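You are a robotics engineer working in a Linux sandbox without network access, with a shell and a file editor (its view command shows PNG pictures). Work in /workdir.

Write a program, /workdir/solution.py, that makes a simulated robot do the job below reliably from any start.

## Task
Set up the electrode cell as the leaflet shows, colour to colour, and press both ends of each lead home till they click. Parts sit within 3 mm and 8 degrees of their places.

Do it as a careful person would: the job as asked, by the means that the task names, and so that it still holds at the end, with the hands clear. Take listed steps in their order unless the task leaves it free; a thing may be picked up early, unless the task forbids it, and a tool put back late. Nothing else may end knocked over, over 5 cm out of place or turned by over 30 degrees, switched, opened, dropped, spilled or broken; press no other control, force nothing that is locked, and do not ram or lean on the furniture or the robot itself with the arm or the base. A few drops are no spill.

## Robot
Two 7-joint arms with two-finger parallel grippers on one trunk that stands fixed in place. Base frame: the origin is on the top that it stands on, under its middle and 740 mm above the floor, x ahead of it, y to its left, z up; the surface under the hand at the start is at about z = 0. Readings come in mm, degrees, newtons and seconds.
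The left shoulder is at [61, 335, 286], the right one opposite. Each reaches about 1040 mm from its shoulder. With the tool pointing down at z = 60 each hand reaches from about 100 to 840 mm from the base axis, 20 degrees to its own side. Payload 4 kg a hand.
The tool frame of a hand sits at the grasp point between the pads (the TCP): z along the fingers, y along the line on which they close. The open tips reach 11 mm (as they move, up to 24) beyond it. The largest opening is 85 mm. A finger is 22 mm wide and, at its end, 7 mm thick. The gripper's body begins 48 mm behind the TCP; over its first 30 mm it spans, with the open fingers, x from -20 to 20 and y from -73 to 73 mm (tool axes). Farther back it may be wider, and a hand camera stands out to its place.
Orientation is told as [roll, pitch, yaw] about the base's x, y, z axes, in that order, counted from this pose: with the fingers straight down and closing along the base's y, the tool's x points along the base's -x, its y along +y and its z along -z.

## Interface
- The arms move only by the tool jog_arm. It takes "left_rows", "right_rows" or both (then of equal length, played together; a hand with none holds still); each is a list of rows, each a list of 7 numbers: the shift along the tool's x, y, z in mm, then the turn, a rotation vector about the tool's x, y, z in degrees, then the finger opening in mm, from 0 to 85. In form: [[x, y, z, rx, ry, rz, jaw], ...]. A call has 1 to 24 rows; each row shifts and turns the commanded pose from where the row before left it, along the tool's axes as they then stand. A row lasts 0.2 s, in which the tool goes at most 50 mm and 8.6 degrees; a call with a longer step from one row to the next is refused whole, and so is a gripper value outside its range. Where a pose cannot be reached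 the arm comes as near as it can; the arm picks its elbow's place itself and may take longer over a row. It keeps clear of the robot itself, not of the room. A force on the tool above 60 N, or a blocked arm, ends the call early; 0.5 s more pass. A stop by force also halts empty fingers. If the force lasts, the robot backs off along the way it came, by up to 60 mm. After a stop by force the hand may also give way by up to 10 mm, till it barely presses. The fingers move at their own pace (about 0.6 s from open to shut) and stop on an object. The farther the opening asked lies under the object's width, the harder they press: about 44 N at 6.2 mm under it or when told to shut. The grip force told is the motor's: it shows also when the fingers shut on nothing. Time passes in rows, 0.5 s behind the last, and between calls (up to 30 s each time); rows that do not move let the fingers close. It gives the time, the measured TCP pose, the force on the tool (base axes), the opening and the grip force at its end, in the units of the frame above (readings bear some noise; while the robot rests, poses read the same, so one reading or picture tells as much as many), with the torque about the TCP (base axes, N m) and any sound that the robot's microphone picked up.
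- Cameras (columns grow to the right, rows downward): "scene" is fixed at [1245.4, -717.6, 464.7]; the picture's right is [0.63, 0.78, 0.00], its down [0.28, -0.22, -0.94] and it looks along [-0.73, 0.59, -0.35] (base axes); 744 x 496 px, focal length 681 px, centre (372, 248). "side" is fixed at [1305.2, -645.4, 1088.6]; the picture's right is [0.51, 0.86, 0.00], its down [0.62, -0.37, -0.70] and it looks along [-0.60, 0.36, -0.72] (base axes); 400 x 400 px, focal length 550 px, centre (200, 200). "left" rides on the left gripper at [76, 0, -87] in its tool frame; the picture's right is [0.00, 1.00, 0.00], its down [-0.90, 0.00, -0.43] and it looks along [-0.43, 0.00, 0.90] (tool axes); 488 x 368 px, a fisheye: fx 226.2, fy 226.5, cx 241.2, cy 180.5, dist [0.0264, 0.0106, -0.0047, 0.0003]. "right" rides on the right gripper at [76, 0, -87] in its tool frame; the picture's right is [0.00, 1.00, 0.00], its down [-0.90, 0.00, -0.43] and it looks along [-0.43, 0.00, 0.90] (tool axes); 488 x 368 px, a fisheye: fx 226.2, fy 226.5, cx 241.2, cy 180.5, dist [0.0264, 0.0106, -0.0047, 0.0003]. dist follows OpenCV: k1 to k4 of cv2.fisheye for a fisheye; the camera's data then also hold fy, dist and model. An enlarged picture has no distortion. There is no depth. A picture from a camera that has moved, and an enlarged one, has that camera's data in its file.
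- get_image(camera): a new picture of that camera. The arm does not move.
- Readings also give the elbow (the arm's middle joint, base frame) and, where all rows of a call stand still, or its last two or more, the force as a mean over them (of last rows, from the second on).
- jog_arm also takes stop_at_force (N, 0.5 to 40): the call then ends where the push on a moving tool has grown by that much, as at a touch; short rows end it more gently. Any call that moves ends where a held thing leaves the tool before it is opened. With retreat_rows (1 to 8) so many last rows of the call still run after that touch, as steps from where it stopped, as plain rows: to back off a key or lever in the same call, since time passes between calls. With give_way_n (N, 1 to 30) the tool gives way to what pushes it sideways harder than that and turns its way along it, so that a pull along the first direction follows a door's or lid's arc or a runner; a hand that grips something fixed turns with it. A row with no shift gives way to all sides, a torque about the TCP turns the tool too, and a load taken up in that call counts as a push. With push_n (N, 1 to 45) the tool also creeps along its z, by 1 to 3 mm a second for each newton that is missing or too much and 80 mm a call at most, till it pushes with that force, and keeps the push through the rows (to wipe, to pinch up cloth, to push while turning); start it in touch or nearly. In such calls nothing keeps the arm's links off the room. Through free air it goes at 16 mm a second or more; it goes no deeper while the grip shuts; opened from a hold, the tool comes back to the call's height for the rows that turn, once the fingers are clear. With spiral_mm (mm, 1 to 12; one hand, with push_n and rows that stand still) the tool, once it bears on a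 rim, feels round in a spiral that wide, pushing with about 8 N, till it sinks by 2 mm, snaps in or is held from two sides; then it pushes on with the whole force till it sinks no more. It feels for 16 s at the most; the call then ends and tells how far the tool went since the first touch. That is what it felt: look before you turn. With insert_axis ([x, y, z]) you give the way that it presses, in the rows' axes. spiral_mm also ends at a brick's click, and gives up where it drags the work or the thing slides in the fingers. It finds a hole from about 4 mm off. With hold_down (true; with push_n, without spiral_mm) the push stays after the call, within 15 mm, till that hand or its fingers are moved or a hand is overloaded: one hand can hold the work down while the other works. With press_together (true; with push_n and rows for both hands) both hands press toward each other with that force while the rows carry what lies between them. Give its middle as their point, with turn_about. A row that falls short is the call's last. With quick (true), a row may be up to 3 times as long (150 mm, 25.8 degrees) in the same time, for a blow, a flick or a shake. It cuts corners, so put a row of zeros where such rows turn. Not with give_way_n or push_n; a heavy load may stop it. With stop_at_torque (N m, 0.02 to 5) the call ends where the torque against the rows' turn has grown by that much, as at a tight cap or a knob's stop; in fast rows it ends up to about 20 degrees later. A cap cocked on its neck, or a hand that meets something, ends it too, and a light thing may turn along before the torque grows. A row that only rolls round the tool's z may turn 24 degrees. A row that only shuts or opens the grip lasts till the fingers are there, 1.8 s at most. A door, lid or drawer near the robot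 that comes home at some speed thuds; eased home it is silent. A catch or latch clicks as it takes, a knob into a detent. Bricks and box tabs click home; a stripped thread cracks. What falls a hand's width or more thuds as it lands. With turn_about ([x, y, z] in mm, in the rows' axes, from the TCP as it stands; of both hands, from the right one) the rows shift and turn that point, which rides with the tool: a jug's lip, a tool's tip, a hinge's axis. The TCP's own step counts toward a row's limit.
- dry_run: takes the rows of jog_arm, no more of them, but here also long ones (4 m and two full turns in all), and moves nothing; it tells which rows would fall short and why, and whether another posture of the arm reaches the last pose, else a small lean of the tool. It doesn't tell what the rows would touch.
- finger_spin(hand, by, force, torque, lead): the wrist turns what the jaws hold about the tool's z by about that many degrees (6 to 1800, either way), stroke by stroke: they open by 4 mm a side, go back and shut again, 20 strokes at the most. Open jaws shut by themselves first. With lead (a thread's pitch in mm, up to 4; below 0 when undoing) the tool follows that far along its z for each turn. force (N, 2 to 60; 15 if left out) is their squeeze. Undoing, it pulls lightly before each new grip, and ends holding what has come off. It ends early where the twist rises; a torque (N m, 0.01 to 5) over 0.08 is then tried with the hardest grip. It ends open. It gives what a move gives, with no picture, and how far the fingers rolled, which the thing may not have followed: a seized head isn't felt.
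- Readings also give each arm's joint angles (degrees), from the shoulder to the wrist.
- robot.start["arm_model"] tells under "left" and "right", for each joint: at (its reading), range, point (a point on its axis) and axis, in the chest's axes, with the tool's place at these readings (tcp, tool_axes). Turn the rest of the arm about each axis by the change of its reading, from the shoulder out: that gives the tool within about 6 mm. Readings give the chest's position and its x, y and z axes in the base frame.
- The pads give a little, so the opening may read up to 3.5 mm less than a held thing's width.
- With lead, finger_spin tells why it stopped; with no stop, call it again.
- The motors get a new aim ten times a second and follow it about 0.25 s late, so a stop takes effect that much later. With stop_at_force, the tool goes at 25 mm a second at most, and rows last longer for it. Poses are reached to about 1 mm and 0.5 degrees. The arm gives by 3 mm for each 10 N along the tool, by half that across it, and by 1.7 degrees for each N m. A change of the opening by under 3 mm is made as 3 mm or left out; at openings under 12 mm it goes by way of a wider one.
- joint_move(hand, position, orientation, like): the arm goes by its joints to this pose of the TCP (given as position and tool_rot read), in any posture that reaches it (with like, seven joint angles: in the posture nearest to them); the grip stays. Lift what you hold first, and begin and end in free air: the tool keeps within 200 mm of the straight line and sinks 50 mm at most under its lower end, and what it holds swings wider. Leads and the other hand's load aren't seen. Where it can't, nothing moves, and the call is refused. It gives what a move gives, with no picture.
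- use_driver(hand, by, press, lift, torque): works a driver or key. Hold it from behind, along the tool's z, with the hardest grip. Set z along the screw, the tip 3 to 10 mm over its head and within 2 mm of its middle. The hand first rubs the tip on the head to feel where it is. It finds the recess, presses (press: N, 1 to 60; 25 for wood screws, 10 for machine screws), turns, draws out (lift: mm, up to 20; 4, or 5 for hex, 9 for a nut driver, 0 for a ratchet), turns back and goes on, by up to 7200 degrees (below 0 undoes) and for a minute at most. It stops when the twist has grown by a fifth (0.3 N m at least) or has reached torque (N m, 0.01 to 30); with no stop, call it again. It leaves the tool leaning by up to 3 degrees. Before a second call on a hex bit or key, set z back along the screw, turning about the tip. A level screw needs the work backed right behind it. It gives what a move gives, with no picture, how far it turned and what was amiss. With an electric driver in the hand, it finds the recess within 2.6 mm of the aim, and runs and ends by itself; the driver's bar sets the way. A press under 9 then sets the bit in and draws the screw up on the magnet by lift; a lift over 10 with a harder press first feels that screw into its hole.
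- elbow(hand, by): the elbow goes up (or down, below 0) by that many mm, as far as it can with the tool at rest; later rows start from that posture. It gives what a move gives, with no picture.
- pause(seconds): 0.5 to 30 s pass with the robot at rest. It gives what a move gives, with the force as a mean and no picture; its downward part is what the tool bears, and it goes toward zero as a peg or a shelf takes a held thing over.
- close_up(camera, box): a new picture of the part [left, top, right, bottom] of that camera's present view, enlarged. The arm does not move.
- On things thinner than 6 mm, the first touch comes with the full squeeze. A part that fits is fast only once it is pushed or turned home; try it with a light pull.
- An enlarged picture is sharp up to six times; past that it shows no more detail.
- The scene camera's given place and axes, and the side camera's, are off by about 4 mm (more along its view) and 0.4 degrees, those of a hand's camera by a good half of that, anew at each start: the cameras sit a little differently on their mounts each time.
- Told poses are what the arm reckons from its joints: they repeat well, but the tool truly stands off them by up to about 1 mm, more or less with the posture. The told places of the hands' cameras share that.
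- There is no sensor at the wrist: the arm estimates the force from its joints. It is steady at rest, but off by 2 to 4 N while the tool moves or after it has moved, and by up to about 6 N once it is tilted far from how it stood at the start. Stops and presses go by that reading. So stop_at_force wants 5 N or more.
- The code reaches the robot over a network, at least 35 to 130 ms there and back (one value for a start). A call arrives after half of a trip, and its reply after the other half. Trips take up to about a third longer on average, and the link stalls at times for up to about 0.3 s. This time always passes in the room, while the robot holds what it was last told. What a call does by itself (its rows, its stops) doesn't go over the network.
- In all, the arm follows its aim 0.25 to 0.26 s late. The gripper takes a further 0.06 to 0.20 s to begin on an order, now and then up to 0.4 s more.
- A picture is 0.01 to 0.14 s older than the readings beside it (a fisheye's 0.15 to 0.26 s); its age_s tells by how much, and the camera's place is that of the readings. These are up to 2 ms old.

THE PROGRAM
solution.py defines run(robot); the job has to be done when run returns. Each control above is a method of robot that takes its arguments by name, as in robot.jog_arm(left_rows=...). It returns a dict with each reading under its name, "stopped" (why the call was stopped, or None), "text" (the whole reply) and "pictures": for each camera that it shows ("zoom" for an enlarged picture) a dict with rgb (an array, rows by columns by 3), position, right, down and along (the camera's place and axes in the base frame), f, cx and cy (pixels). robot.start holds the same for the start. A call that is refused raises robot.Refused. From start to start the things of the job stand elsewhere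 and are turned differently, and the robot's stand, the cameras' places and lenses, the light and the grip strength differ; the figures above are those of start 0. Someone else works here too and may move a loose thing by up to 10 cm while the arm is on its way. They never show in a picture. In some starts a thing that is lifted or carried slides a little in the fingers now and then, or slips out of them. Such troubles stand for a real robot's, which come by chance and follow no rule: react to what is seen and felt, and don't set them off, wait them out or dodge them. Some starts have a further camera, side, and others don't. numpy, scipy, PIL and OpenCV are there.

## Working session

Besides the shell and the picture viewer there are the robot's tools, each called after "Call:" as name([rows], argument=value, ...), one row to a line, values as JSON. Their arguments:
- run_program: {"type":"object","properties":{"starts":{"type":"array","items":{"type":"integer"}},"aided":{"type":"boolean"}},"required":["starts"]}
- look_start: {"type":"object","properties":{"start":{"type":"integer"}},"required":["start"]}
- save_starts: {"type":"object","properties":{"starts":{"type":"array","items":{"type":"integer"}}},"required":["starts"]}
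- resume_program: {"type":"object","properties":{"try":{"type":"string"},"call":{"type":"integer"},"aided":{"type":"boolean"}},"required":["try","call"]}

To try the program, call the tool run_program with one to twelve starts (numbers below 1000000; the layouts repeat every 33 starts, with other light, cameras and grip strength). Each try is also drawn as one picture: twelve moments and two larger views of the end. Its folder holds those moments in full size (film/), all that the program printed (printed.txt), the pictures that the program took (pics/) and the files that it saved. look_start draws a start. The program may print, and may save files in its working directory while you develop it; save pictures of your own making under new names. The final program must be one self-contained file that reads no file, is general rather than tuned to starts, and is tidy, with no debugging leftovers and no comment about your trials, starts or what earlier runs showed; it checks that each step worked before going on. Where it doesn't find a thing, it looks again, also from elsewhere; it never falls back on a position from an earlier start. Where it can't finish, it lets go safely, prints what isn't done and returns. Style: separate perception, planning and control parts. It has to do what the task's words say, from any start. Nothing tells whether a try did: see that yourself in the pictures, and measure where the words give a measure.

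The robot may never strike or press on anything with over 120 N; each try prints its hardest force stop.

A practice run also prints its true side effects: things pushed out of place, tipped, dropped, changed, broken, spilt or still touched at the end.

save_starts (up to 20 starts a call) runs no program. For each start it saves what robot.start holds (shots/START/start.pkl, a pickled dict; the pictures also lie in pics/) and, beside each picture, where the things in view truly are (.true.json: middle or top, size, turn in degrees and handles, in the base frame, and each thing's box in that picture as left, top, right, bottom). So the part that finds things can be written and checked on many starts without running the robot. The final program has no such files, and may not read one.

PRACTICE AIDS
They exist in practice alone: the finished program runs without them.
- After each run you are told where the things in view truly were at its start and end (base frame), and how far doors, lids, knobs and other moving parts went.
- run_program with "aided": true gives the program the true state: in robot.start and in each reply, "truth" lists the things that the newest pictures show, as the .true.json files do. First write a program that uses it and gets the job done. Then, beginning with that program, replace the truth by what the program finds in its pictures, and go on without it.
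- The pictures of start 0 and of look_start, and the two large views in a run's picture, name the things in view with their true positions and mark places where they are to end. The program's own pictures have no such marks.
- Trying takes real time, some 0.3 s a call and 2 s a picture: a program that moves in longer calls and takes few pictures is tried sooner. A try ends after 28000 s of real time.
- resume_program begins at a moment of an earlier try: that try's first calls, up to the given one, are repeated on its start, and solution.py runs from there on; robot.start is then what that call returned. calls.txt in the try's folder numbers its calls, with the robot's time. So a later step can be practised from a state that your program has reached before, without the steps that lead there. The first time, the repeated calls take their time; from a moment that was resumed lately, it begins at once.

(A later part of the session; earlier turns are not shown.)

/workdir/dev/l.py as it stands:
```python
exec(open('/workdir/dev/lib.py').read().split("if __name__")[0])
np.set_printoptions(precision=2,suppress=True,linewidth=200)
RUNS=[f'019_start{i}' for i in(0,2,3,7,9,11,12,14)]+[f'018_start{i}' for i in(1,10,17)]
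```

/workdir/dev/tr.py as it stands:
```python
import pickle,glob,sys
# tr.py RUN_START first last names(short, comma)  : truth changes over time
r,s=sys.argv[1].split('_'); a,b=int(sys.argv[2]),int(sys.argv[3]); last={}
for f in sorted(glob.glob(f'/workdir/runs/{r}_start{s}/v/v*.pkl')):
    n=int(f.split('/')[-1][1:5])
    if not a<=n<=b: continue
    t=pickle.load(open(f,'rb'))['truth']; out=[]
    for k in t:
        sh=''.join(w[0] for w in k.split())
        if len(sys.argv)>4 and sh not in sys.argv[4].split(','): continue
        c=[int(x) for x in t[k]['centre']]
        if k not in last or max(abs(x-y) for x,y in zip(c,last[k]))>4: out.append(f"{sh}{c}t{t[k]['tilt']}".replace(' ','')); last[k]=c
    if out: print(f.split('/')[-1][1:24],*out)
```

Call:
run_program(starts=[53,56,59,60,61,49,84,71,54,55,57,58], aided=true)

```text
start 53: the program ran to its end; ended at 844 s after 609 calls; force stops 0; side effects: none; picture: runs/048_start53/film.png
truly, at the start (base frame, mm): glass cell middle [704.0, -305.0, 30.0], turned 83.0 degrees; stirring magnet middle [331.0, 61.0, 6.0], turned 32.0 degrees; cell lid middle [161.0, -298.0, 11.0], turned 169.0 degrees; green electrode middle [416.0, -249.0, 51.0], turned 3.0 degrees; red electrode middle [336.0, -254.0, 51.0], turned 3.0 degrees; blue electrode middle [456.0, -247.0, 51.0], turned 3.0 degrees; yellow gas tube middle [376.0, -251.0, 52.0], turned 3.0 degrees; green connector middle [580.0, -245.0, 8.0], turned 75.0 degrees; green plug middle [881.0, -250.0, 6.0], turned -81.0 degrees; red connector middle [790.0, -140.0, 8.0], turned 132.0 degrees; red plug middle [894.0, -98.0, 6.0], turned -90.0 degrees; blue connector middle [620.0, -333.0, 8.0], turned 138.0 degrees; blue plug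 middle [801.0, -66.0, 6.0], turned 74.0 degrees; electrode holder middle [396.0, -250.0, 27.0], turned 3.0 degrees; leaflet middle [647.0, 207.0, 133.0], turned -6.0 degrees; potentiostat middle [580.0, -118.0, 56.0], turned 0.0 degrees
truly, at the end (base frame, mm): glass cell middle [608.0, -226.0, 30.0], turned 21.0 degrees; stirring magnet middle [331.0, 61.0, 6.0], turned 32.0 degrees; cell lid middle [161.0, -298.0, 11.0], turned 169.0 degrees; green electrode middle [416.0, -249.0, 51.0], turned 3.0 degrees; red electrode middle [336.0, -254.0, 51.0], turned 3.0 degrees; blue electrode middle [456.0, -247.0, 51.0], turned 3.0 degrees; yellow gas tube middle [376.0, -251.0, 52.0], turned 3.0 degrees; green connector middle [580.0, -244.0, 7.0], turned 78.0 degrees; green plug middle [881.0, -250.0, 6.0], turned -82.0 degrees; red connector middle [790.0, -140.0, 8.0], turned 132.0 degrees; red plug middle [894.0, -98.0, 6.0], turned -90.0 degrees; blue connector middle [620.0, -333.0, 8.0], turned 139.0 degrees; blue plug middle [801.0, -65.0, 6.0], turned 74.0 degrees; electrode holder middle [396.0, -250.0, 27.0], turned 3.0 degrees
Given up, as the glass isn't found.
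Not done: glass, magnet, lid, yellow electrode, blue electrode, red electrode, green electrode, blue connector, green connector, red connector, blue plug, green plug, red plug

start 56: the program ran to its end; ended at 1337 s after 890 calls; force stops 0; side effects: green clip on the floor; green plug on the floor; picture: runs/048_start56/film.png
truly, at the start (base frame, mm): glass cell middle [591.0, -6.0, 30.0], turned 173.0 degrees; stirring magnet middle [310.0, -343.0, 6.0], turned 50.0 degrees; cell lid middle [468.0, -288.0, 11.0], turned -2.0 degrees; green electrode middle [230.0, -86.0, 51.0], turned -36.0 degrees; red electrode middle [165.0, -40.0, 51.0], turned -36.0 degrees; blue electrode middle [263.0, -110.0, 51.0], turned -36.0 degrees; yellow gas tube middle [198.0, -63.0, 52.0], turned -36.0 degrees; green connector middle [734.0, -242.0, 9.0], turned 159.0 degrees; green plug middle [845.0, -208.0, 8.0], turned -141.0 degrees; red connector middle [576.0, -295.0, 7.0], turned 66.0 degrees; red plug middle [726.0, -154.0, 6.0], turned 100.0 degrees; blue connector middle [778.0, -384.0, 7.0], turned 119.0 degrees; blue plug middle [747.0, -57.0, 6.0], turned 104.0 degrees; leaflet middle [531.0, 202.0, 133.0], turned 0.0 degrees; potentiostat middle [530.0, -118.0, 56.0], turned 0.0 degrees; red lead middle [734.0, -224.0, 2.0]
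truly, at the end (base frame, mm): glass cell middle [456.0, -118.0, 65.0], turned 180.0 degrees; stirring magnet middle [455.0, -120.0, 45.0], turned 76.0 degrees; cell lid middle [456.0, -107.0, 98.0], turned 2.0 degrees; green electrode middle [443.0, -133.0, 106.0], turned -103.0 degrees; red electrode middle [471.0, -132.0, 106.0], turned -11.0 degrees; blue electrode middle [469.0, -105.0, 106.0], turned -127.0 degrees; yellow gas tube middle [442.0, -106.0, 107.0], turned -17.0 degrees; green connector middle [1431.0, -134.0, -729.0], turned 35.0 degrees; green plug middle [1155.0, -344.0, -733.0], turned 118.0 degrees; red connector middle [474.0, -131.0, 148.0], turned 13.0 degrees; red plug middle [750.0, -183.0, 6.0], turned 148.0 degrees; blue connector middle [471.0, -107.0, 148.0], turned -45.0 degrees; blue plug middle [346.0, -302.0, 6.0], turned -34.0 degrees; electrode holder middle [215.0, -75.0, 27.0], turned -36.0 degrees; blue lead middle [468.0, -210.0, 46.0]
Given up, as the green connector isn't found.
Not done: green connector, blue plug, green plug, red plug

start 59: the program ran to its end; ended at 1790 s after 1183 calls; force stops 0; side effects: none; picture: runs/048_start59/film.png
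truly, at the start (base frame, mm): glass cell middle [616.0, -272.0, 30.0], turned 6.0 degrees; stirring magnet middle [264.0, -309.0, 6.0], turned 48.0 degrees; cell lid middle [311.0, -221.0, 11.0], turned 173.0 degrees; green electrode middle [228.0, -55.0, 51.0], turned 34.0 degrees; red electrode middle [161.0, -100.0, 51.0], turned 34.0 degrees; blue electrode middle [261.0, -33.0, 51.0], turned 34.0 degrees; yellow gas tube middle [195.0, -78.0, 52.0], turned 34.0 degrees; green connector middle [687.0, -295.0, 8.0], turned -34.0 degrees; green plug middle [844.0, -205.0, 6.0], turned -101.0 degrees; red connector middle [439.0, -368.0, 7.0], turned -40.0 degrees; red plug middle [713.0, -269.0, 6.0], turned 85.0 degrees; blue connector middle [487.0, -266.0, 6.0], turned -121.0 degrees; blue plug middle [786.0, -110.0, 6.0], turned 72.0 degrees; leaflet middle [555.0, 194.0, 133.0], turned -17.0 degrees; red lead middle [613.0, -322.0, 2.0]; potentiostat middle [530.0, -118.0, 56.0], turned 0.0 degrees
truly, at the end (base frame, mm): glass cell middle [455.0, -117.0, 65.0], turned 16.0 degrees; stirring magnet middle [456.0, -116.0, 45.0], turned 29.0 degrees; cell lid middle [455.0, -105.0, 98.0], turned 1.0 degrees; green electrode middle [442.0, -130.0, 106.0], turned 47.0 degrees; red electrode middle [469.0, -130.0, 106.0], turned 29.0 degrees; blue electrode middle [468.0, -103.0, 106.0], turned -14.0 degrees; yellow gas tube middle [442.0, -103.0, 107.0], turned -53.0 degrees; green connector middle [439.0, -129.0, 148.0], turned 165.0 degrees; green plug middle [576.0, -229.0, 6.0], turned 111.0 degrees; red connector middle [466.0, -132.0, 148.0], turned -143.0 degrees; red plug middle [457.0, -322.0, 6.0], turned 66.0 degrees; blue connector middle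 [378.0, -328.0, 13.0], turned -142.0 degrees; blue plug middle [375.0, -340.0, 6.0], turned 35.0 degrees; red lead middle [428.0, -185.0, 54.0]; green lead middle [435.0, -188.0, 46.0]; electrode holder middle [211.0, -67.0, 27.0], turned 34.0 degrees
Given up, as the fingers don't hold the cable.
Not done: blue connector, blue plug, green plug, red plug

start 60: the program ran to its end; ended at 2424 s after 1612 calls; force stops 0; side effects: blue clip is still touched; picture: runs/048_start60/film.png
truly, at the start (base frame, mm): glass cell middle [476.0, -335.0, 30.0], turned -164.0 degrees; stirring magnet middle [499.0, -227.0, 6.0], turned 70.0 degrees; cell lid middle [78.0, -222.0, 11.0], turned -89.0 degrees; green electrode middle [257.0, -3.0, 51.0], turned 23.0 degrees; red electrode middle [183.0, -34.0, 51.0], turned 23.0 degrees; blue electrode middle [293.0, 13.0, 51.0], turned 23.0 degrees; yellow gas tube middle [220.0, -18.0, 52.0], turned 23.0 degrees; green connector middle [569.0, -244.0, 8.0], turned 166.0 degrees; green plug middle [870.0, -284.0, 6.0], turned -93.0 degrees; red connector middle [510.0, -26.0, 6.0], turned -118.0 degrees; red plug middle [801.0, -177.0, 6.0], turned -81.0 degrees; blue connector middle [697.0, -15.0, 7.0], turned 173.0 degrees; blue plug middle [736.0, -74.0, 6.0], turned 90.0 degrees; electrode holder middle [238.0, -11.0, 27.0], turned 23.0 degrees; leaflet middle [626.0, 188.0, 133.0], turned 3.0 degrees; potentiostat middle [530.0, -118.0, 56.0], turned 0.0 degrees
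truly, at the end (base frame, mm): glass cell middle [458.0, -122.0, 69.0], turned -155.0 degrees; stirring magnet middle [451.0, -108.0, 49.0], turned 44.0 degrees; cell lid middle [515.0, -190.0, 59.0], turned 89.0 degrees; green electrode middle [499.0, -230.0, 30.0], turned 146.0 degrees; red electrode middle [491.0, -187.0, 36.0], turned -165.0 degrees; blue electrode middle [544.0, -207.0, 6.0], turned 71.0 degrees; yellow gas tube middle [513.0, -227.0, 6.0], turned 65.0 degrees; green connector middle [426.0, -158.0, 43.0], turned -145.0 degrees; green plug middle [547.0, -297.0, 6.0], turned 8.0 degrees; red connector middle [479.0, -163.0, 59.0], turned -8.0 degrees; red plug middle [409.0, -337.0, 6.0], turned 36.0 degrees; blue connector middle [463.0, -105.0, 158.0], turned 154.0 degrees; blue plug middle [493.0, -332.0, 6.0], turned -37.0 degrees; blue lead middle [496.0, -187.0, 72.0]; potentiostat middle [531.0, -115.0, 56.0], turned 1.0 degrees; green lead middle [548.0, -196.0, 38.0]
EXC RuntimeError('dev limit')

start 61: the program ran to its end; ended at 1262 s after 778 calls; force stops 0; side effects: none; picture: runs/048_start61/film.png
truly, at the start (base frame, mm): glass cell middle [521.0, 11.0, 30.0], turned 179.0 degrees; stirring magnet middle [604.0, -266.0, 6.0], turned -114.0 degrees; cell lid middle [198.0, -312.0, 11.0], turned -85.0 degrees; green electrode middle [239.0, -179.0, 51.0], turned -14.0 degrees; red electrode middle [162.0, -159.0, 51.0], turned -14.0 degrees; blue electrode middle [278.0, -189.0, 51.0], turned -14.0 degrees; yellow gas tube middle [201.0, -169.0, 52.0], turned -14.0 degrees; green connector middle [780.0, -268.0, 7.0], turned -78.0 degrees; green plug middle [918.0, -187.0, 6.0], turned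 10.0 degrees; red connector middle [724.0, -145.0, 6.0], turned -135.0 degrees; red plug middle [844.0, -100.0, 6.0], turned -99.0 degrees; blue connector middle [735.0, -34.0, 7.0], turned 158.0 degrees; blue plug middle [843.0, 1.0, 6.0], turned 74.0 degrees; leaflet middle [504.0, 182.0, 133.0], turned 3.0 degrees; potentiostat middle [530.0, -118.0, 56.0], turned 0.0 degrees; electrode holder middle [220.0, -174.0, 27.0], turned -14.0 degrees
truly, at the end (base frame, mm): glass cell middle [455.0, -117.0, 65.0], turned 176.0 degrees; stirring magnet middle [455.0, -118.0, 45.0], turned -116.0 degrees; cell lid middle [456.0, -105.0, 98.0], turned 0.0 degrees; green electrode middle [442.0, -130.0, 106.0], turned -103.0 degrees; red electrode middle [469.0, -130.0, 106.0], turned -162.0 degrees; blue electrode middle [469.0, -103.0, 106.0], turned -50.0 degrees; yellow gas tube middle [442.0, -103.0, 107.0], turned 56.0 degrees; green connector middle [441.0, -127.0, 148.0], turned 160.0 degrees; green plug middle [341.0, -326.0, 6.0], turned 69.0 degrees; red connector middle [466.0, -131.0, 148.0], turned -167.0 degrees; red plug middle [412.0, -315.0, 6.0], turned 37.0 degrees; blue connector middle [429.0, -324.0, 13.0], turned -132.0 degrees; blue plug middle [691.0, -333.0, 6.0], turned -148.0 degrees; green lead middle [331.0, -193.0, 64.0]; red lead middle [384.0, -172.0, 43.0]; electrode holder middle [220.0, -174.0, 27.0], turned -15.0 degrees
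Given up, as the fingers don't hold the cable.
Not done: blue connector, blue plug, green plug, red plug

start 49: the program ran to its end; ended at 2421 s after 1601 calls; force stops 0; side effects: none; picture: runs/048_start49/film.png
truly, at the start (base frame, mm): glass cell middle [276.0, -17.0, 30.0], turned 99.0 degrees; stirring magnet middle [428.0, 7.0, 6.0], turned 158.0 degrees; cell lid middle [478.0, -284.0, 11.0], turned 48.0 degrees; green electrode middle [267.0, -226.0, 51.0], turned 9.0 degrees; red electrode middle [188.0, -239.0, 51.0], turned 9.0 degrees; blue electrode middle [306.0, -219.0, 51.0], turned 9.0 degrees; yellow gas tube middle [227.0, -232.0, 52.0], turned 9.0 degrees; green connector middle [622.0, -16.0, 8.0], turned 152.0 degrees; green plug middle [714.0, -291.0, 6.0], turned -109.0 degrees; red connector middle [587.0, -324.0, 7.0], turned -156.0 degrees; red plug middle [811.0, -239.0, 6.0], turned 118.0 degrees; blue connector middle [481.0, 6.0, 8.0], turned 51.0 degrees; blue plug middle [733.0, -85.0, 6.0], turned 82.0 degrees; leaflet middle [480.0, 166.0, 133.0], turned -7.0 degrees; potentiostat middle [530.0, -118.0, 56.0], turned 0.0 degrees; blue lead middle [648.0, -50.0, 5.0]
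truly, at the end (base frame, mm): glass cell middle [491.0, -117.0, 66.0], turned 130.0 degrees; stirring magnet middle [492.0, -101.0, 45.0], turned 131.0 degrees; cell lid middle [484.0, -111.0, 104.0], turned 6.0 degrees; green electrode middle [476.0, -135.0, 118.0], turned -67.0 degrees; red electrode middle [503.0, -133.0, 115.0], turned -97.0 degrees; blue electrode middle [499.0, -106.0, 109.0], turned -8.0 degrees; yellow gas tube middle [472.0, -108.0, 115.0], turned -67.0 degrees; green connector middle [659.0, 5.0, 11.0], turned 123.0 degrees; green plug middle [693.0, -316.0, 6.0], turned 102.0 degrees; red connector middle [149.0, -315.0, 6.0], turned 156.0 degrees; red plug middle [323.0, -362.0, 6.0], turned 167.0 degrees; blue connector middle [651.0, 30.0, 7.0], turned 109.0 degrees; blue plug middle [740.0, -18.0, 6.0], turned 121.0 degrees; potentiostat middle [564.0, -99.0, 56.0], turned 14.0 degrees; leaflet middle [480.0, 167.0, 133.0], turned -7.0 degrees; blue lead middle [685.0, -10.0, 3.0]
EXC RuntimeError('dev limit')

start 84: the program ran to its end; ended at 1338 s after 882 calls; force stops 0; side effects: none; picture: runs/048_start84/film.png
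truly, at the start (base frame, mm): glass cell middle [654.0, -277.0, 30.0], turned 9.0 degrees; stirring magnet middle [745.0, -297.0, 6.0], turned 119.0 degrees; cell lid middle [380.0, -316.0, 11.0], turned 45.0 degrees; green electrode middle [297.0, -102.0, 51.0], turned -11.0 degrees; red electrode middle [219.0, -87.0, 51.0], turned -11.0 degrees; blue electrode middle [337.0, -109.0, 51.0], turned -11.0 degrees; yellow gas tube middle [258.0, -94.0, 52.0], turned -11.0 degrees; green connector middle [766.0, -80.0, 8.0], turned -115.0 degrees; green plug middle [796.0, -342.0, 6.0], turned -86.0 degrees; red connector middle [511.0, 23.0, 8.0], turned -165.0 degrees; red plug middle [768.0, -173.0, 6.0], turned 94.0 degrees; blue connector middle [784.0, -34.0, 8.0], turned 162.0 degrees; blue plug middle [894.0, 7.0, 6.0], turned 98.0 degrees; leaflet middle [484.0, 180.0, 133.0], turned -8.0 degrees; potentiostat middle [580.0, -118.0, 56.0], turned 0.0 degrees; electrode holder middle [278.0, -98.0, 27.0], turned -11.0 degrees
truly, at the end (base frame, mm): glass cell middle [505.0, -119.0, 65.0], turned 9.0 degrees; stirring magnet middle [507.0, -119.0, 45.0], turned 85.0 degrees; cell lid middle [505.0, -106.0, 98.0], turned 0.0 degrees; green electrode middle [491.0, -131.0, 106.0], turned -8.0 degrees; red electrode middle [519.0, -132.0, 106.0], turned -166.0 degrees; blue electrode middle [518.0, -104.0, 106.0], turned 15.0 degrees; yellow gas tube middle [492.0, -104.0, 107.0], turned 3.0 degrees; green connector middle [488.0, -132.0, 148.0], turned -163.0 degrees; green plug middle [559.0, -314.0, 6.0], turned 155.0 degrees; red connector middle [522.0, -132.0, 148.0], turned 45.0 degrees; red plug middle [399.0, -277.0, 6.0], turned -105.0 degrees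; blue connector middle [520.0, -100.0, 148.0], turned 46.0 degrees; blue plug middle [429.0, -317.0, 6.0], turned 117.0 degrees; red lead middle [457.0, -151.0, 70.0]; blue lead middle [477.0, -185.0, 55.0]; electrode holder middle [278.0, -98.0, 27.0], turned -11.0 degrees
Given up, as the red connector doesn't click.
Not done: red connector, blue plug, green plug, red plug

start 71: the program ran to its end; ended at 1678 s after 1186 calls; force stops 0; side effects: green clip on the floor; green plug on the floor; picture: runs/048_start71/film.png
truly, at the start (base frame, mm): glass cell middle [289.0, -285.0, 30.0], turned 67.0 degrees; stirring magnet middle [608.0, -212.0, 6.0], turned -109.0 degrees; cell lid middle [421.0, -255.0, 11.0], turned -99.0 degrees; green electrode middle [268.0, -156.0, 51.0], turned -19.0 degrees; red electrode middle [192.0, -130.0, 51.0], turned -19.0 degrees; blue electrode middle [306.0, -168.0, 51.0], turned -19.0 degrees; yellow gas tube middle [230.0, -143.0, 52.0], turned -19.0 degrees; green connector middle [734.0, -246.0, 7.0], turned 167.0 degrees; green plug middle [843.0, -203.0, 6.0], turned -91.0 degrees; red connector middle [655.0, -10.0, 8.0], turned -27.0 degrees; red plug middle [859.0, -147.0, 6.0], turned 96.0 degrees; blue connector middle [518.0, 28.0, 8.0], turned 86.0 degrees; blue plug middle [801.0, -18.0, 6.0], turned 96.0 degrees; leaflet middle [594.0, 219.0, 133.0], turned -1.0 degrees; potentiostat middle [530.0, -118.0, 56.0], turned 0.0 degrees; blue lead middle [682.0, -11.0, 4.0]
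truly, at the end (base frame, mm): glass cell middle [456.0, -118.0, 65.0], turned 138.0 degrees; stirring magnet middle [456.0, -118.0, 45.0], turned -105.0 degrees; cell lid middle [456.0, -105.0, 98.0], turned 2.0 degrees; green electrode middle [443.0, -132.0, 106.0], turned -49.0 degrees; red electrode middle [471.0, -130.0, 106.0], turned -107.0 degrees; blue electrode middle [469.0, -104.0, 106.0], turned -31.0 degrees; yellow gas tube middle [443.0, -105.0, 107.0], turned -79.0 degrees; green connector middle [1172.0, -680.0, -731.0], turned 6.0 degrees; green plug middle [877.0, -637.0, -734.0], turned -29.0 degrees; red connector middle [468.0, -132.0, 147.0], turned -138.0 degrees; red plug middle [500.0, -319.0, 6.0], turned 119.0 degrees; blue connector middle [472.0, -103.0, 148.0], turned 28.0 degrees; blue plug middle [398.0, -321.0, 6.0], turned 57.0 degrees; red lead middle [420.0, -237.0, 62.0]; blue lead middle [495.0, -203.0, 50.0]; electrode holder middle [249.0, -148.0, 27.0], turned -18.0 degrees
Given up, as the green connector isn't found.
Not done: green connector, blue plug, green plug, red plug

start 54: the program ran to its end; ended at 1442 s after 918 calls; force stops 0; side effects: none; picture: runs/048_start54/film.png
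truly, at the start (base frame, mm): glass cell middle [335.0, 68.0, 30.0], turned -134.0 degrees; stirring magnet middle [483.0, -309.0, 6.0], turned -23.0 degrees; cell lid middle [288.0, -272.0, 11.0], turned -44.0 degrees; green electrode middle [241.0, -144.0, 51.0], turned -12.0 degrees; red electrode middle [163.0, -127.0, 51.0], turned -12.0 degrees; blue electrode middle [280.0, -152.0, 51.0], turned -12.0 degrees; yellow gas tube middle [202.0, -136.0, 52.0], turned -12.0 degrees; green connector middle [680.0, -281.0, 7.0], turned -132.0 degrees; green plug middle [799.0, -237.0, 6.0], turned -106.0 degrees; red connector middle [724.0, -289.0, 7.0], turned 7.0 degrees; red plug middle [829.0, -195.0, 6.0], turned 147.0 degrees; blue connector middle [673.0, -357.0, 7.0], turned -59.0 degrees; blue plug middle [766.0, -79.0, 6.0], turned 88.0 degrees; leaflet middle [642.0, 98.0, 133.0], turned 8.0 degrees; potentiostat middle [530.0, -118.0, 56.0], turned 0.0 degrees; electrode holder middle [222.0, -140.0, 27.0], turned -12.0 degrees
truly, at the end (base frame, mm): glass cell middle [455.0, -119.0, 65.0], turned -135.0 degrees; stirring magnet middle [455.0, -119.0, 45.0], turned -41.0 degrees; cell lid middle [455.0, -107.0, 98.0], turned -1.0 degrees; green electrode middle [442.0, -132.0, 106.0], turned -109.0 degrees; red electrode middle [468.0, -133.0, 106.0], turned -93.0 degrees; blue electrode middle [469.0, -106.0, 106.0], turned -77.0 degrees; yellow gas tube middle [442.0, -106.0, 107.0], turned -102.0 degrees; green connector middle [439.0, -131.0, 148.0], turned 158.0 degrees; green plug middle [558.0, -189.0, 48.0], turned 177.0 degrees; red connector middle [465.0, -137.0, 148.0], turned -113.0 degrees; red plug middle [600.0, -190.0, 48.0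], turned 0.0 degrees; blue connector middle [472.0, -104.0, 148.0], turned 44.0 degrees; blue plug middle [642.0, -189.0, 48.0], turned -180.0 degrees; electrode holder middle [222.0, -140.0, 27.0], turned -12.0 degrees; green lead middle [461.0, -196.0, 52.0]; red lead middle [510.0, -232.0, 52.0]

start 55: the program ran to its end; ended at 1335 s after 915 calls; force stops 0; side effects: none; picture: runs/048_start55/film.png
truly, at the start (base frame, mm): glass cell middle [725.0, -271.0, 30.0], turned 81.0 degrees; stirring magnet middle [433.0, -223.0, 6.0], turned -160.0 degrees; cell lid middle [245.0, -318.0, 11.0], turned 95.0 degrees; green electrode middle [363.0, -108.0, 51.0], turned -2.0 degrees; red electrode middle [283.0, -105.0, 51.0], turned -2.0 degrees; blue electrode middle [403.0, -110.0, 51.0], turned -2.0 degrees; yellow gas tube middle [323.0, -107.0, 52.0], turned -2.0 degrees; green connector middle [809.0, -306.0, 7.0], turned 1.0 degrees; green plug middle [994.0, -274.0, 6.0], turned -121.0 degrees; red connector middle [580.0, -345.0, 7.0], turned -18.0 degrees; red plug middle [860.0, -212.0, 6.0], turned 91.0 degrees; blue connector middle [774.0, -207.0, 7.0], turned -175.0 degrees; blue plug middle [687.0, -209.0, 6.0], turned -100.0 degrees; leaflet middle [574.0, 188.0, 133.0], turned -6.0 degrees; potentiostat middle [630.0, -118.0, 56.0], turned 0.0 degrees; electrode holder middle [343.0, -108.0, 27.0], turned -2.0 degrees
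truly, at the end (base frame, mm): glass cell middle [556.0, -118.0, 65.0], turned 112.0 degrees; stirring magnet middle [556.0, -118.0, 45.0], turned -176.0 degrees; cell lid middle [556.0, -106.0, 98.0], turned 2.0 degrees; green electrode middle [544.0, -133.0, 106.0], turned -8.0 degrees; red electrode middle [570.0, -132.0, 106.0], turned -111.0 degrees; blue electrode middle [570.0, -105.0, 106.0], turned -147.0 degrees; yellow gas tube middle [543.0, -105.0, 107.0], turned 31.0 degrees; green connector middle [541.0, -134.0, 148.0], turned -150.0 degrees; green plug middle [658.0, -189.0, 48.0], turned 176.0 degrees; red connector middle [566.0, -134.0, 148.0], turned -136.0 degrees; red plug middle [700.0, -189.0, 48.0], turned 6.0 degrees; blue connector middle [572.0, -108.0, 148.0], turned -51.0 degrees; blue plug middle [742.0, -190.0, 48.0], turned 180.0 degrees; electrode holder middle [343.0, -108.0, 27.0], turned -2.0 degrees

start 57: the program ran to its end; ended at 1377 s after 929 calls; force stops 0; side effects: none; picture: runs/048_start57/film.png
truly, at the start (base frame, mm): glass cell middle [444.0, -333.0, 30.0], turned 122.0 degrees; stirring magnet middle [638.0, -224.0, 6.0], turned 127.0 degrees; cell lid middle [216.0, -300.0, 11.0], turned 14.0 degrees; green electrode middle [249.0, -166.0, 51.0], turned 2.0 degrees; red electrode middle [169.0, -169.0, 51.0], turned 2.0 degrees; blue electrode middle [289.0, -165.0, 51.0], turned 2.0 degrees; yellow gas tube middle [209.0, -168.0, 52.0], turned 2.0 degrees; green connector middle [838.0, -1.0, 8.0], turned 32.0 degrees; green plug middle [791.0, -277.0, 6.0], turned -101.0 degrees; red connector middle [538.0, 3.0, 7.0], turned -133.0 degrees; red plug middle [744.0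, -237.0, 6.0], turned -119.0 degrees; blue connector middle [720.0, 6.0, 8.0], turned 84.0 degrees; blue plug middle [845.0, -109.0, 6.0], turned -129.0 degrees; leaflet middle [463.0, 178.0, 133.0], turned 5.0 degrees; potentiostat middle [530.0, -118.0, 56.0], turned 0.0 degrees
truly, at the end (base frame, mm): glass cell middle [455.0, -118.0, 65.0], turned 155.0 degrees; stirring magnet middle [455.0, -118.0, 45.0], turned 114.0 degrees; cell lid middle [455.0, -106.0, 98.0], turned 0.0 degrees; green electrode middle [442.0, -132.0, 106.0], turned -55.0 degrees; red electrode middle [468.0, -132.0, 106.0], turned -135.0 degrees; blue electrode middle [468.0, -106.0, 106.0], turned -13.0 degrees; yellow gas tube middle [442.0, -105.0, 107.0], turned 26.0 degrees; green connector middle [445.0, -136.0, 148.0], turned -58.0 degrees; green plug middle [558.0, -190.0, 48.0], turned -2.0 degrees; red connector middle [468.0, -131.0, 148.0], turned 65.0 degrees; red plug middle [600.0, -190.0, 48.0], turned 1.0 degrees; blue connector middle [464.0, -108.0, 148.0], turned -143.0 degrees; blue plug middle [642.0, -190.0, 48.0], turned -1.0 degrees; red lead middle [498.0, -171.0, 95.0]; electrode holder middle [230.0, -167.0, 27.0], turned 2.0 degrees; blue lead middle [533.0, -183.0, 79.0]

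start 58: the program ran to its end; ended at 1211 s after 788 calls; force stops 0; side effects: none; picture: runs/048_start58/film.png
truly, at the start (base frame, mm): glass cell middle [502.0, -249.0, 30.0], turned -37.0 degrees; stirring magnet middle [623.0, -253.0, 6.0], turned -17.0 degrees; cell lid middle [212.0, -12.0, 11.0], turned 81.0 degrees; green electrode middle [242.0, -206.0, 51.0], turned -31.0 degrees; red electrode middle [173.0, -165.0, 51.0], turned -31.0 degrees; blue electrode middle [276.0, -226.0, 51.0], turned -31.0 degrees; yellow gas tube middle [208.0, -185.0, 52.0], turned -31.0 degrees; green connector middle [807.0, 83.0, 8.0], turned -130.0 degrees; green plug middle [715.0, -155.0, 6.0], turned 111.0 degrees; red connector middle [677.0, -321.0, 6.0], turned -115.0 degrees; red plug middle [753.0, -55.0, 6.0], turned 116.0 degrees; blue connector middle [769.0, -298.0, 7.0], turned 88.0 degrees; blue plug middle [691.0, -2.0, 6.0], turned 100.0 degrees; leaflet middle [424.0, 164.0, 133.0], turned -4.0 degrees; potentiostat middle [530.0, -118.0, 56.0], turned 0.0 degrees
truly, at the end (base frame, mm): glass cell middle [456.0, -118.0, 65.0], turned -6.0 degrees; stirring magnet middle [456.0, -118.0, 45.0], turned -18.0 degrees; cell lid middle [456.0, -106.0, 98.0], turned 2.0 degrees; green electrode middle [444.0, -132.0, 106.0], turned -42.0 degrees; red electrode middle [470.0, -131.0, 106.0], turned -169.0 degrees; blue electrode middle [469.0, -104.0, 106.0], turned 4.0 degrees; yellow gas tube middle [443.0, -106.0, 107.0], turned 33.0 degrees; green connector middle [444.0, -138.0, 148.0], turned -90.0 degrees; green plug middle [558.0, -190.0, 48.0], turned 179.0 degrees; red connector middle [467.0, -132.0, 148.0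], turned -156.0 degrees; red plug middle [600.0, -190.0, 48.0], turned 180.0 degrees; blue connector middle [466.0, -106.0, 148.0], turned -146.0 degrees; blue plug middle [642.0, -190.0, 48.0], turned 180.0 degrees; electrode holder middle [225.0, -196.0, 27.0], turned -31.0 degrees; green lead middle [449.0, -203.0, 54.0]; blue lead middle [507.0, -211.0, 82.0]
```

```bash
cd /workdir; cat dev/hi.sh; W=170 dev/hi.sh 048 53 | grep -v sketch | head -40
```

```text
#!/bin/bash
# hi.sh run-number start [grep pattern]
r=$(ls -d /workdir/runs/*$1_start$2); grep '^>' $r/log.txt | grep -E "${3:-.}" | cut -c2-${W:-210}
#4 park   
#18 survey  = [4] 
#18 find_leaflet  = [646.  205.3  -0.3]z[0.0, 0.0, 1.0]y-5.8 0.75 
      share 0.59
      share 0.48
      share 0.63
      share 0.44
#24 inspect potentiostat = True [ 578.8 -118.4    0.3]z[0.0, -0.0, 1.0]y-0.3 d[ 0.4 -3.6  0.3] true#24 [580, -118, 56] y0 t0 
      share 0.85
      share 0.76
      share 0.82
      share 0.75
      share 0.68
      share 0.73
 calib [ 2.7  1.8 -5.3] [0.14, 0.13, -0.03] [[505.9, -117.5, 45.3], [505.8, -117.5, 45.9], [505.8, -117.5, 46.4]] [[505.8, -117.5, 45.9], [505.8, -117.6, 46.2], [505.9, 
#45 calibrate   
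      share 0.83
      share 0.70
      share 0.83
      share 0.63
#51 inspect potentiostat = True [ 580.6 -117.7   -0.2]z[-0.0, -0.0, 1.0]y0.0 d[ 1.8  0.7 -0.4] true#51 [580, -118, 56] y0 t0 
#52 align_scene_camera   
      share 0.48
      share 0.43
      share 0.45
      share 0.44
#58 inspect holder = True [ 397.1 -249.8    0.2]z[0.0, -0.0, 1.0]y3.4 d[ 5.2 -1.5  0.1] true#58 [396, -250, 27] y3 t0 
      share 0.10
      share 0.75
      share 0.76
      share 0.81
 #64 inspect glass = True [ 704.4 -304.7   -1. ]z[-0.0, -0.0, 1.0]y0.4 d[ 3.4 -4.9 -1. ] true#64 [704, -305, 30] y83 t0 
 #64 plan_install glass = Plan(0.6 tilt 15 G[-2.4 -0.6 58.3] to [ 505.6 -117.8   34.8]z[-0.0, -0.0, 1.0]y40.0) 
      share 0.83
  #68 refine glass = True [ 704.2 -304.8   -0.9]z[0.0, -0.0, 1.0]y0.4 d[-0.1 -0.1  0.1] true#68 [704, -305, 30] y83 t0 
 #73 take glass  
 #74 insert glass TROUBLE the arm was stopped on its way true#74 [608, -226, 30] y21 t86
#74 attempt glass TROUBLE the glass has slipped out true#74 [608, -226, 30] y21 t86
      share 0.77
      share 0.75
```

```bash
cd /workdir; for s in 56 71; do echo == $s; grep -n "shake_out\|WEDGED\|thud\|plan_fetch\|take \|lay_out\|put_down" runs/048_start$s/log.txt | cut -c1-200 | sed -n '/WEDGED/,$p' | head -14; done
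```

```text
== 56
335:>      ends ['green plug', 'green connector']  WEDGED {'green connector'} [222, 126, 178]
341:>      ends ['red connector']  WEDGED {'green connector'} [0, 21, 114]
346:>      ends ['green connector', 'green plug']  WEDGED {'green connector'} [133, 237, 119]
348:> #318 plan_fetch green plug = Plan(5.0 tilt 120 G[ 8.8 20.5 -7.9] to [ 701.  -331.6    6. ]z[0.94, -0.33, 0.0]y70.4) 
358:>  #327 take green plug  
360:  #329 t510.4 jog_a r7 [355.2, -330.7, 601.3] [0, 30, 176] F [1.3, -1.0, 0.2] o 11.8  ['heard: thud']
362:>  #331 lay_out green plug  
373:>  #340 put_down green plug  
375:>#340 shake_out green plug  cpu5
379:>      ends []  WEDGED {'green connector'} [21, 62, 25]
385:>      ends ['blue plug']  WEDGED {'green connector'} [307, 181, 131]
390:>      ends ['blue plug']  WEDGED {'green connector'} [268, 44, 232]
400:>      ends ['blue connector']  WEDGED {'green connector'} [128, 138, 42]
423:> #428 plan_fetch blue connector = Plan(8.2 tilt -75 G[ -1.6 -21.1  -6.8] to [ 520.5 -257.9    7.5]z[-0.33, 0.95, 0.0]y19.0) 
== 71
288:>      ends ['green connector', 'green plug']  WEDGED {'green connector'} [41, 154, 150]
293:>      ends ['red connector']  WEDGED {'green connector'} [192, 0, 78]
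299:>      ends ['green connector', 'green plug'] {'green connector'} WEDGED {'green connector'} [58, 199, 128]
301:> #282 plan_fetch green plug = Plan(6.3 tilt 120 G[ 2.9 22.6 -4. ] to [ 700.2 -333.4    6. ]z[1.0, -0.05, 0.0]y87.4) 
311:>  #291 take green plug  
315:>  #295 lay_out green plug  
323:  #303 t465.2 jog_a r1 [670.9, -332.0, 71.0] [0, 30, 178] F [-0.2, -0.4, 0.5] o 23.6  ['heard: thud, thud']
326:>  #304 put_down green plug  
328:>#304 shake_out green plug  cpu6
332:>      ends ['blue connector'] {'green connector'} WEDGED {'green connector'} [163, 0, 56]
337:>      ends [] {'green connector'} WEDGED {'green connector'} [0, 0, 0]
343:>      ends [] {'green connector'} WEDGED {'green connector'} [0, 0, 0]
360:>      ends [] {'green connector'} WEDGED {'green connector'} [80, 39, 69]
365:>      ends ['red connector'] {'green connector'} WEDGED {'green connector'} [235, 0, 122]
```

```bash
cd /workdir; sed -n '349,375p' runs/048_start56/log.txt | cut -c1-200; echo; sed -n '302,328p' runs/048_start71/log.txt | cut -c1-200;  grep "^  #7[0-5] " runs/048_start53/log.txt | cut -c1-300
```

```text
  #319 t491.1 jog_a r1 [752.4, -204.3, 145.5] [-36, -21, 86] F [-0.3, -1.2, -0.7] o 20.4  
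  #320 t494.8 jog_a r15 [816.9, -198.9, 84.5] [0, 25, 160] F [-1.9, 0.5, 0.0] o 20.4  
>      share 0.69
>   #322 refine green plug = True [ 847.  -209.3    7.8]z[0.94, -0.32, -0.08]y69.1 d[-0.3 -0.2  0. ] true#322 [845, -208, 8] y-141 t95 
  #323 t497.5 jog_a r5 [826.4, -202.0, 62.4] [0, 25, 160] F [-2.6, 0.4, 0.4] o 20.4 {'stop_at_force': 6.0} 
  #324 t498.9 jog_a r4 [833.3, -204.2, 49.1] [0, 26, 160] F [-1.6, -1.8, -0.9] o 20.4 {'stop_at_force': 6.0} 
  #325 t501.2 jog_a r9 [841.6, -207.6, 30.3] [0, 26, 160] F [0.1, -0.8, 1.2] o 20.4 {'stop_at_force': 6.0} 
  #326 t502.3 jog_a r1 [841.7, -207.5, 30.5] [0, 26, 160] F [0.2, -0.4, 1.4] o 11.8  
  #327 t504.7 jog_a r8 [841.7, -207.2, 65.9] [0, 26, 160] F [0.8, -0.4, -4.7] o 11.8 {'stop_at_force': 12} 
>  #327 take green plug  
  #328 t508.4 jog_a r15 [621.2, -260.7, 611.2] [0, 30, -170] F [0.1, -1.0, -1.1] o 11.8  
  #329 t510.4 jog_a r7 [355.2, -330.7, 601.3] [0, 30, 176] F [1.3, -1.0, 0.2] o 11.8  ['heard: thud']
  #331 t517.5 jog_a r15 [356.0, -330.7, 389.9] [0, 30, 176] F [-0.8, -1.7, -1.3] o 11.8  
>  #331 lay_out green plug  
  #332 t520.6 jog_a r12 [694.4, -329.4, 62.3] [0, 30, 161] F [0.1, -1.0, -0.8] o 11.8  
  #333 t521.6 jog_a r2 [694.5, -329.3, 57.3] [0, 30, 161] F [0.6, 0.0, -0.2] o 11.8 {'stop_at_force': 6.0} 
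  #334 t522.3 jog_a r1 [694.0, -329.4, 52.5] [0, 30, 160] F [-0.3, -0.5, -0.9] o 11.8 {'stop_at_force': 6.0} 
  #335 t525.4 jog_a r13 [693.8, -328.8, 28.2] [0, 30, 160] F [-0.2, -0.3, 1.3] o 11.8 {'stop_at_force': 6.0} 
  #336 t526.2 jog_a r1 [693.8, -328.8, 28.2] [0, 30, 160] F [-0.2, -0.1, 0.9] o 11.8  
  #337 t527.1 jog_a r1 [693.7, -328.9, 28.2] [0, 30, 161] F [-0.2, -0.9, 0.3] o 24.1  
  #338 t528.3 jog_a r3 [684.0, -324.9, 45.8] [0, 30, 161] F [0.5, -2.1, -0.2] o 24.1  
  #339 t529.0 jog_a r1 [669.4, -320.4, 72.0] [0, 30, 161] F [1.7, 0.9, -1.3] o 24.1  
  #340 t530.2 jog_a r1 [669.6, -320.3, 72.1] [0, 30, 161] F [1.7, 0.7, -1.3] o 44.8  
>   #340 let_go green plug  [ 700.7 -331.3    6. ]z[0.94, -0.34, -0.0]y70.3  true#340 [700, -327, 6] y-109 t90 
>  #340 put_down green plug  
> #340 fetch green plug  
>#340 shake_out green plug  cpu5

  #283 t424.6 jog_a r1 [792.7, -248.6, 155.9] [-19, -34, 87] F [-1.0, -1.6, -0.4] o 28.8  
  #284 t429.6 jog_a r18 [812.8, -210.8, 79.0] [0, 30, -168] F [-2.3, -1.2, -0.1] o 28.8  
>      share 0.73
>   #286 refine green plug = True [ 846.  -202.9    5.6]z[1.0, -0.04, 0.01]y88.0 d[-0.6 -0.3  0. ] true#286 [843, -203, 6] y-91 t90 
  #287 t432.3 jog_a r5 [824.4, -207.9, 58.9] [0, 30, -168] F [-0.2, -0.3, -1.7] o 28.8 {'stop_at_force': 6.0} 
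  #288 t433.6 jog_a r4 [832.0, -206.3, 45.5] [0, 30, -168] F [-1.7, -1.3, -0.2] o 28.8 {'stop_at_force': 6.0} 
  #289 t435.8 jog_a r8 [841.6, -204.6, 28.1] [0, 31, -168] F [-1.9, -0.7, 1.3] o 28.8 {'stop_at_force': 6.0} 
  #290 t436.9 jog_a r1 [841.5, -204.3, 28.3] [0, 30, -167] F [-1.5, -0.6, 0.8] o 12.0  
  #291 t439.1 jog_a r8 [841.8, -204.3, 63.1] [0, 30, -167] F [-0.5, -1.8, -0.5] o 12.0 {'stop_at_force': 12} 
>  #291 take green plug  
  #292 t442.8 jog_a r15 [614.0, -266.9, 615.8] [0, 30, -168] F [-0.5, -0.7, -1.3] o 12.0  
  #293 t445.7 jog_a r8 [358.4, -330.4, 601.6] [0, 30, 178] F [-0.6, -1.4, -0.2] o 12.0  
  #295 t453.6 jog_a r15 [359.8, -330.1, 388.7] [0, 30, 178] F [0.1, -0.5, -0.2] o 12.0  
>  #295 lay_out green plug  
  #296 t456.5 jog_a r12 [695.2, -333.6, 63.6] [0, 30, 178] F [-0.8, -1.1, 0.2] o 12.0  
  #297 t457.5 jog_a r2 [695.3, -334.1, 57.7] [0, 30, 178] F [-1.5, -0.7, -0.2] o 12.0 {'stop_at_force': 6.0} 
  #298 t458.2 jog_a r1 [695.1, -332.4, 54.1] [0, 30, 178] F [-1.5, -0.8, -0.1] o 12.0 {'stop_at_force': 6.0} 
  #299 t461.6 jog_a r14 [696.9, -332.8, 28.1] [0, 30, 178] F [-2.2, 0.1, 3.4] o 12.0 {'stop_at_force': 6.0} 
  #300 t462.3 jog_a r1 [696.8, -333.1, 28.2] [0, 30, 178] F [-0.5, 0.6, 1.7] o 12.0  
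  #301 t463.3 jog_a r1 [696.4, -333.4, 27.8] [0, 30, 178] F [-0.9, 0.5, 0.1] o 23.6  
  #302 t464.4 jog_a r3 [686.3, -332.6, 45.4] [0, 30, 178] F [-0.1, -0.2, 0.8] o 23.6  
  #303 t465.2 jog_a r1 [670.9, -332.0, 71.0] [0, 30, 178] F [-0.2, -0.4, 0.5] o 23.6  ['heard: thud, thud']
  #304 t466.1 jog_a r1 [671.1, -332.1, 71.2] [0, 30, 178] F [0.0, 0.0, 0.5] o 44.8  
>   #304 let_go green plug  [ 701.3 -333.4    5.4]z[1.0, -0.04, -0.0]y87.4  true#304 [877, -637, -734] y-29 t90 
>  #304 put_down green plug  
> #304 fetch green plug  
>#304 shake_out green plug  cpu6
  #70 t110.7 jog_a r4 [697.5, -306.9, 77.1] [0, 15, -165] F [0.1, -1.2, 0.5] o 72.4 {'stop_at_force': 6.0} 
  #71 t113.0 jog_a r9 [701.6, -305.9, 56.4] [0, 15, -165] F [0.9, -0.2, -1.3] o 72.4 {'stop_at_force': 6.0} 
  #72 t114.4 jog_a r1 [701.5, -305.9, 57.5] [0, 15, -165] F [-0.5, -0.9, 2.0] o 56.0  
  #73 t115.9 jog_a r5 [701.8, -305.5, 81.9] [0, 15, -164] F [-0.5, -2.5, -1.1] o 56.0 {'stop_at_force': 12} 
  #74 t117.8 jog_a r10 [603.1, -213.1, 158.9] [0, 14, -144] F [-0.3, 0.1, -0.6] o 52.0  ['stopped in row 6 (right hand): the held thing left the tool; the commanded pose is now the measured one']
  #75 t119.8 jog_a r7 [397.5, -137.9, 354.7] [15, 3, -118] F [-0.1, -1.7, 0.0] o 52.0  
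```

```bash
cd /workdir; python3 dev/tr.py 048_56 310 480 "gc,gp" | cut -c1-150 | grep -v glass | head -20; echo;  python3 dev/tr.py 048_71 270 330 "gc,gp" | cut -c1-150 | head; ls runs/048_start56/ runs/048_start56/pics | head -20; grep -n "thud" runs/048_start56/log.txt | cut -c1-150
```

```text
0312_inspect_end-green- gc[455,-118,65]t0 gc[734,-242,9]t84 gp[845,-208,8]t95
0343_inspect_end-blue-c gc[432,-296,6]t88 gp[700,-327,6]t90
0445_sight-blue-connect gc[442,-297,6]t90

0272_inspect_end-red-co gc[456,-118,65]t0 gc[734,-246,7]t90 gp[843,-203,6]t90
0307_inspect_end-blue-c gc[1172,-680,-731]t90 gp[877,-637,-734]t90
runs/048_start56/:
calls.txt
film
film.png
log.txt
pics
printed.txt
solution.py
v

runs/048_start56/pics:
000_left.json
000_left.png
000_right.json
000_right.png
000_scene.json
000_scene.png
000_side.json
000_side.png
001_scene.json
360:  #329 t510.4 jog_a r7 [355.2, -330.7, 601.3] [0, 30, 176] F [1.3, -1.0, 0.2] o 11.8  ['heard: thud']
803:  #853 t1286.3 joint r0 [572.1, -155.5, 253.0] [43, 18, -62] F [0.9, -3.0, -0.8] o 4.8  ['heard: thud, thud']
```

```bash
cd /workdir; ls runs/048_start56/v | sed -n '/v03[4-9]/p' | tr '\n' ' '; RAW=1 python3 dev/ov.py 4 0.6 048_56:0343,0346,0349,0352,0355,0358,0361,0364 2>&1 | tail -3; sed -n '376,400p' runs/048_start56/log.txt | grep "^>" | cut -c1-200
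```

```text
v0343_inspect_end-blue-connector.pkl v0346_inspect_end-blue-connector.pkl v0349_inspect_end-blue-connector.pkl v0352_.pkl v0355_inspect_end-blue-connector.pkl v0358_inspect_end-blue-connector.pkl v0361_inspect_end-blue-connector.pkl v0364_inspect_end-blue-connector.pkl v0367_inspect_end-blue-connector.pkl v0370_inspect_end-blue-connector.pkl v0373_survey-.pkl v0376_survey-.pkl v0379_survey-.pkl v0382_survey-.pkl v0385_inspect_end-blue-connector.pkl v0388_inspect_end-blue-connector.pkl v0391_inspect_end-blue-connector.pkl v0394_inspect_end-green-connector.pkl v0397_inspect_end-green-connector.pkl >      ends []  WEDGED {'green connector'} [21, 62, 25]
>#349 inspect_end blue connector = False [ 780.  -386.9    6.4]z[0.9, 0.43, -0.08]y116.5  true#349 [521, -372, 7] y19 t90 
>      ends ['blue plug']  WEDGED {'green connector'} [307, 181, 131]
>#361 inspect_end blue connector = False cpu3
>      ends ['blue plug']  WEDGED {'green connector'} [268, 44, 232]
>#370 inspect_end blue connector = False 
>#382 survey  = [4] 
>      ends ['blue connector']  WEDGED {'green connector'} [128, 138, 42]
```

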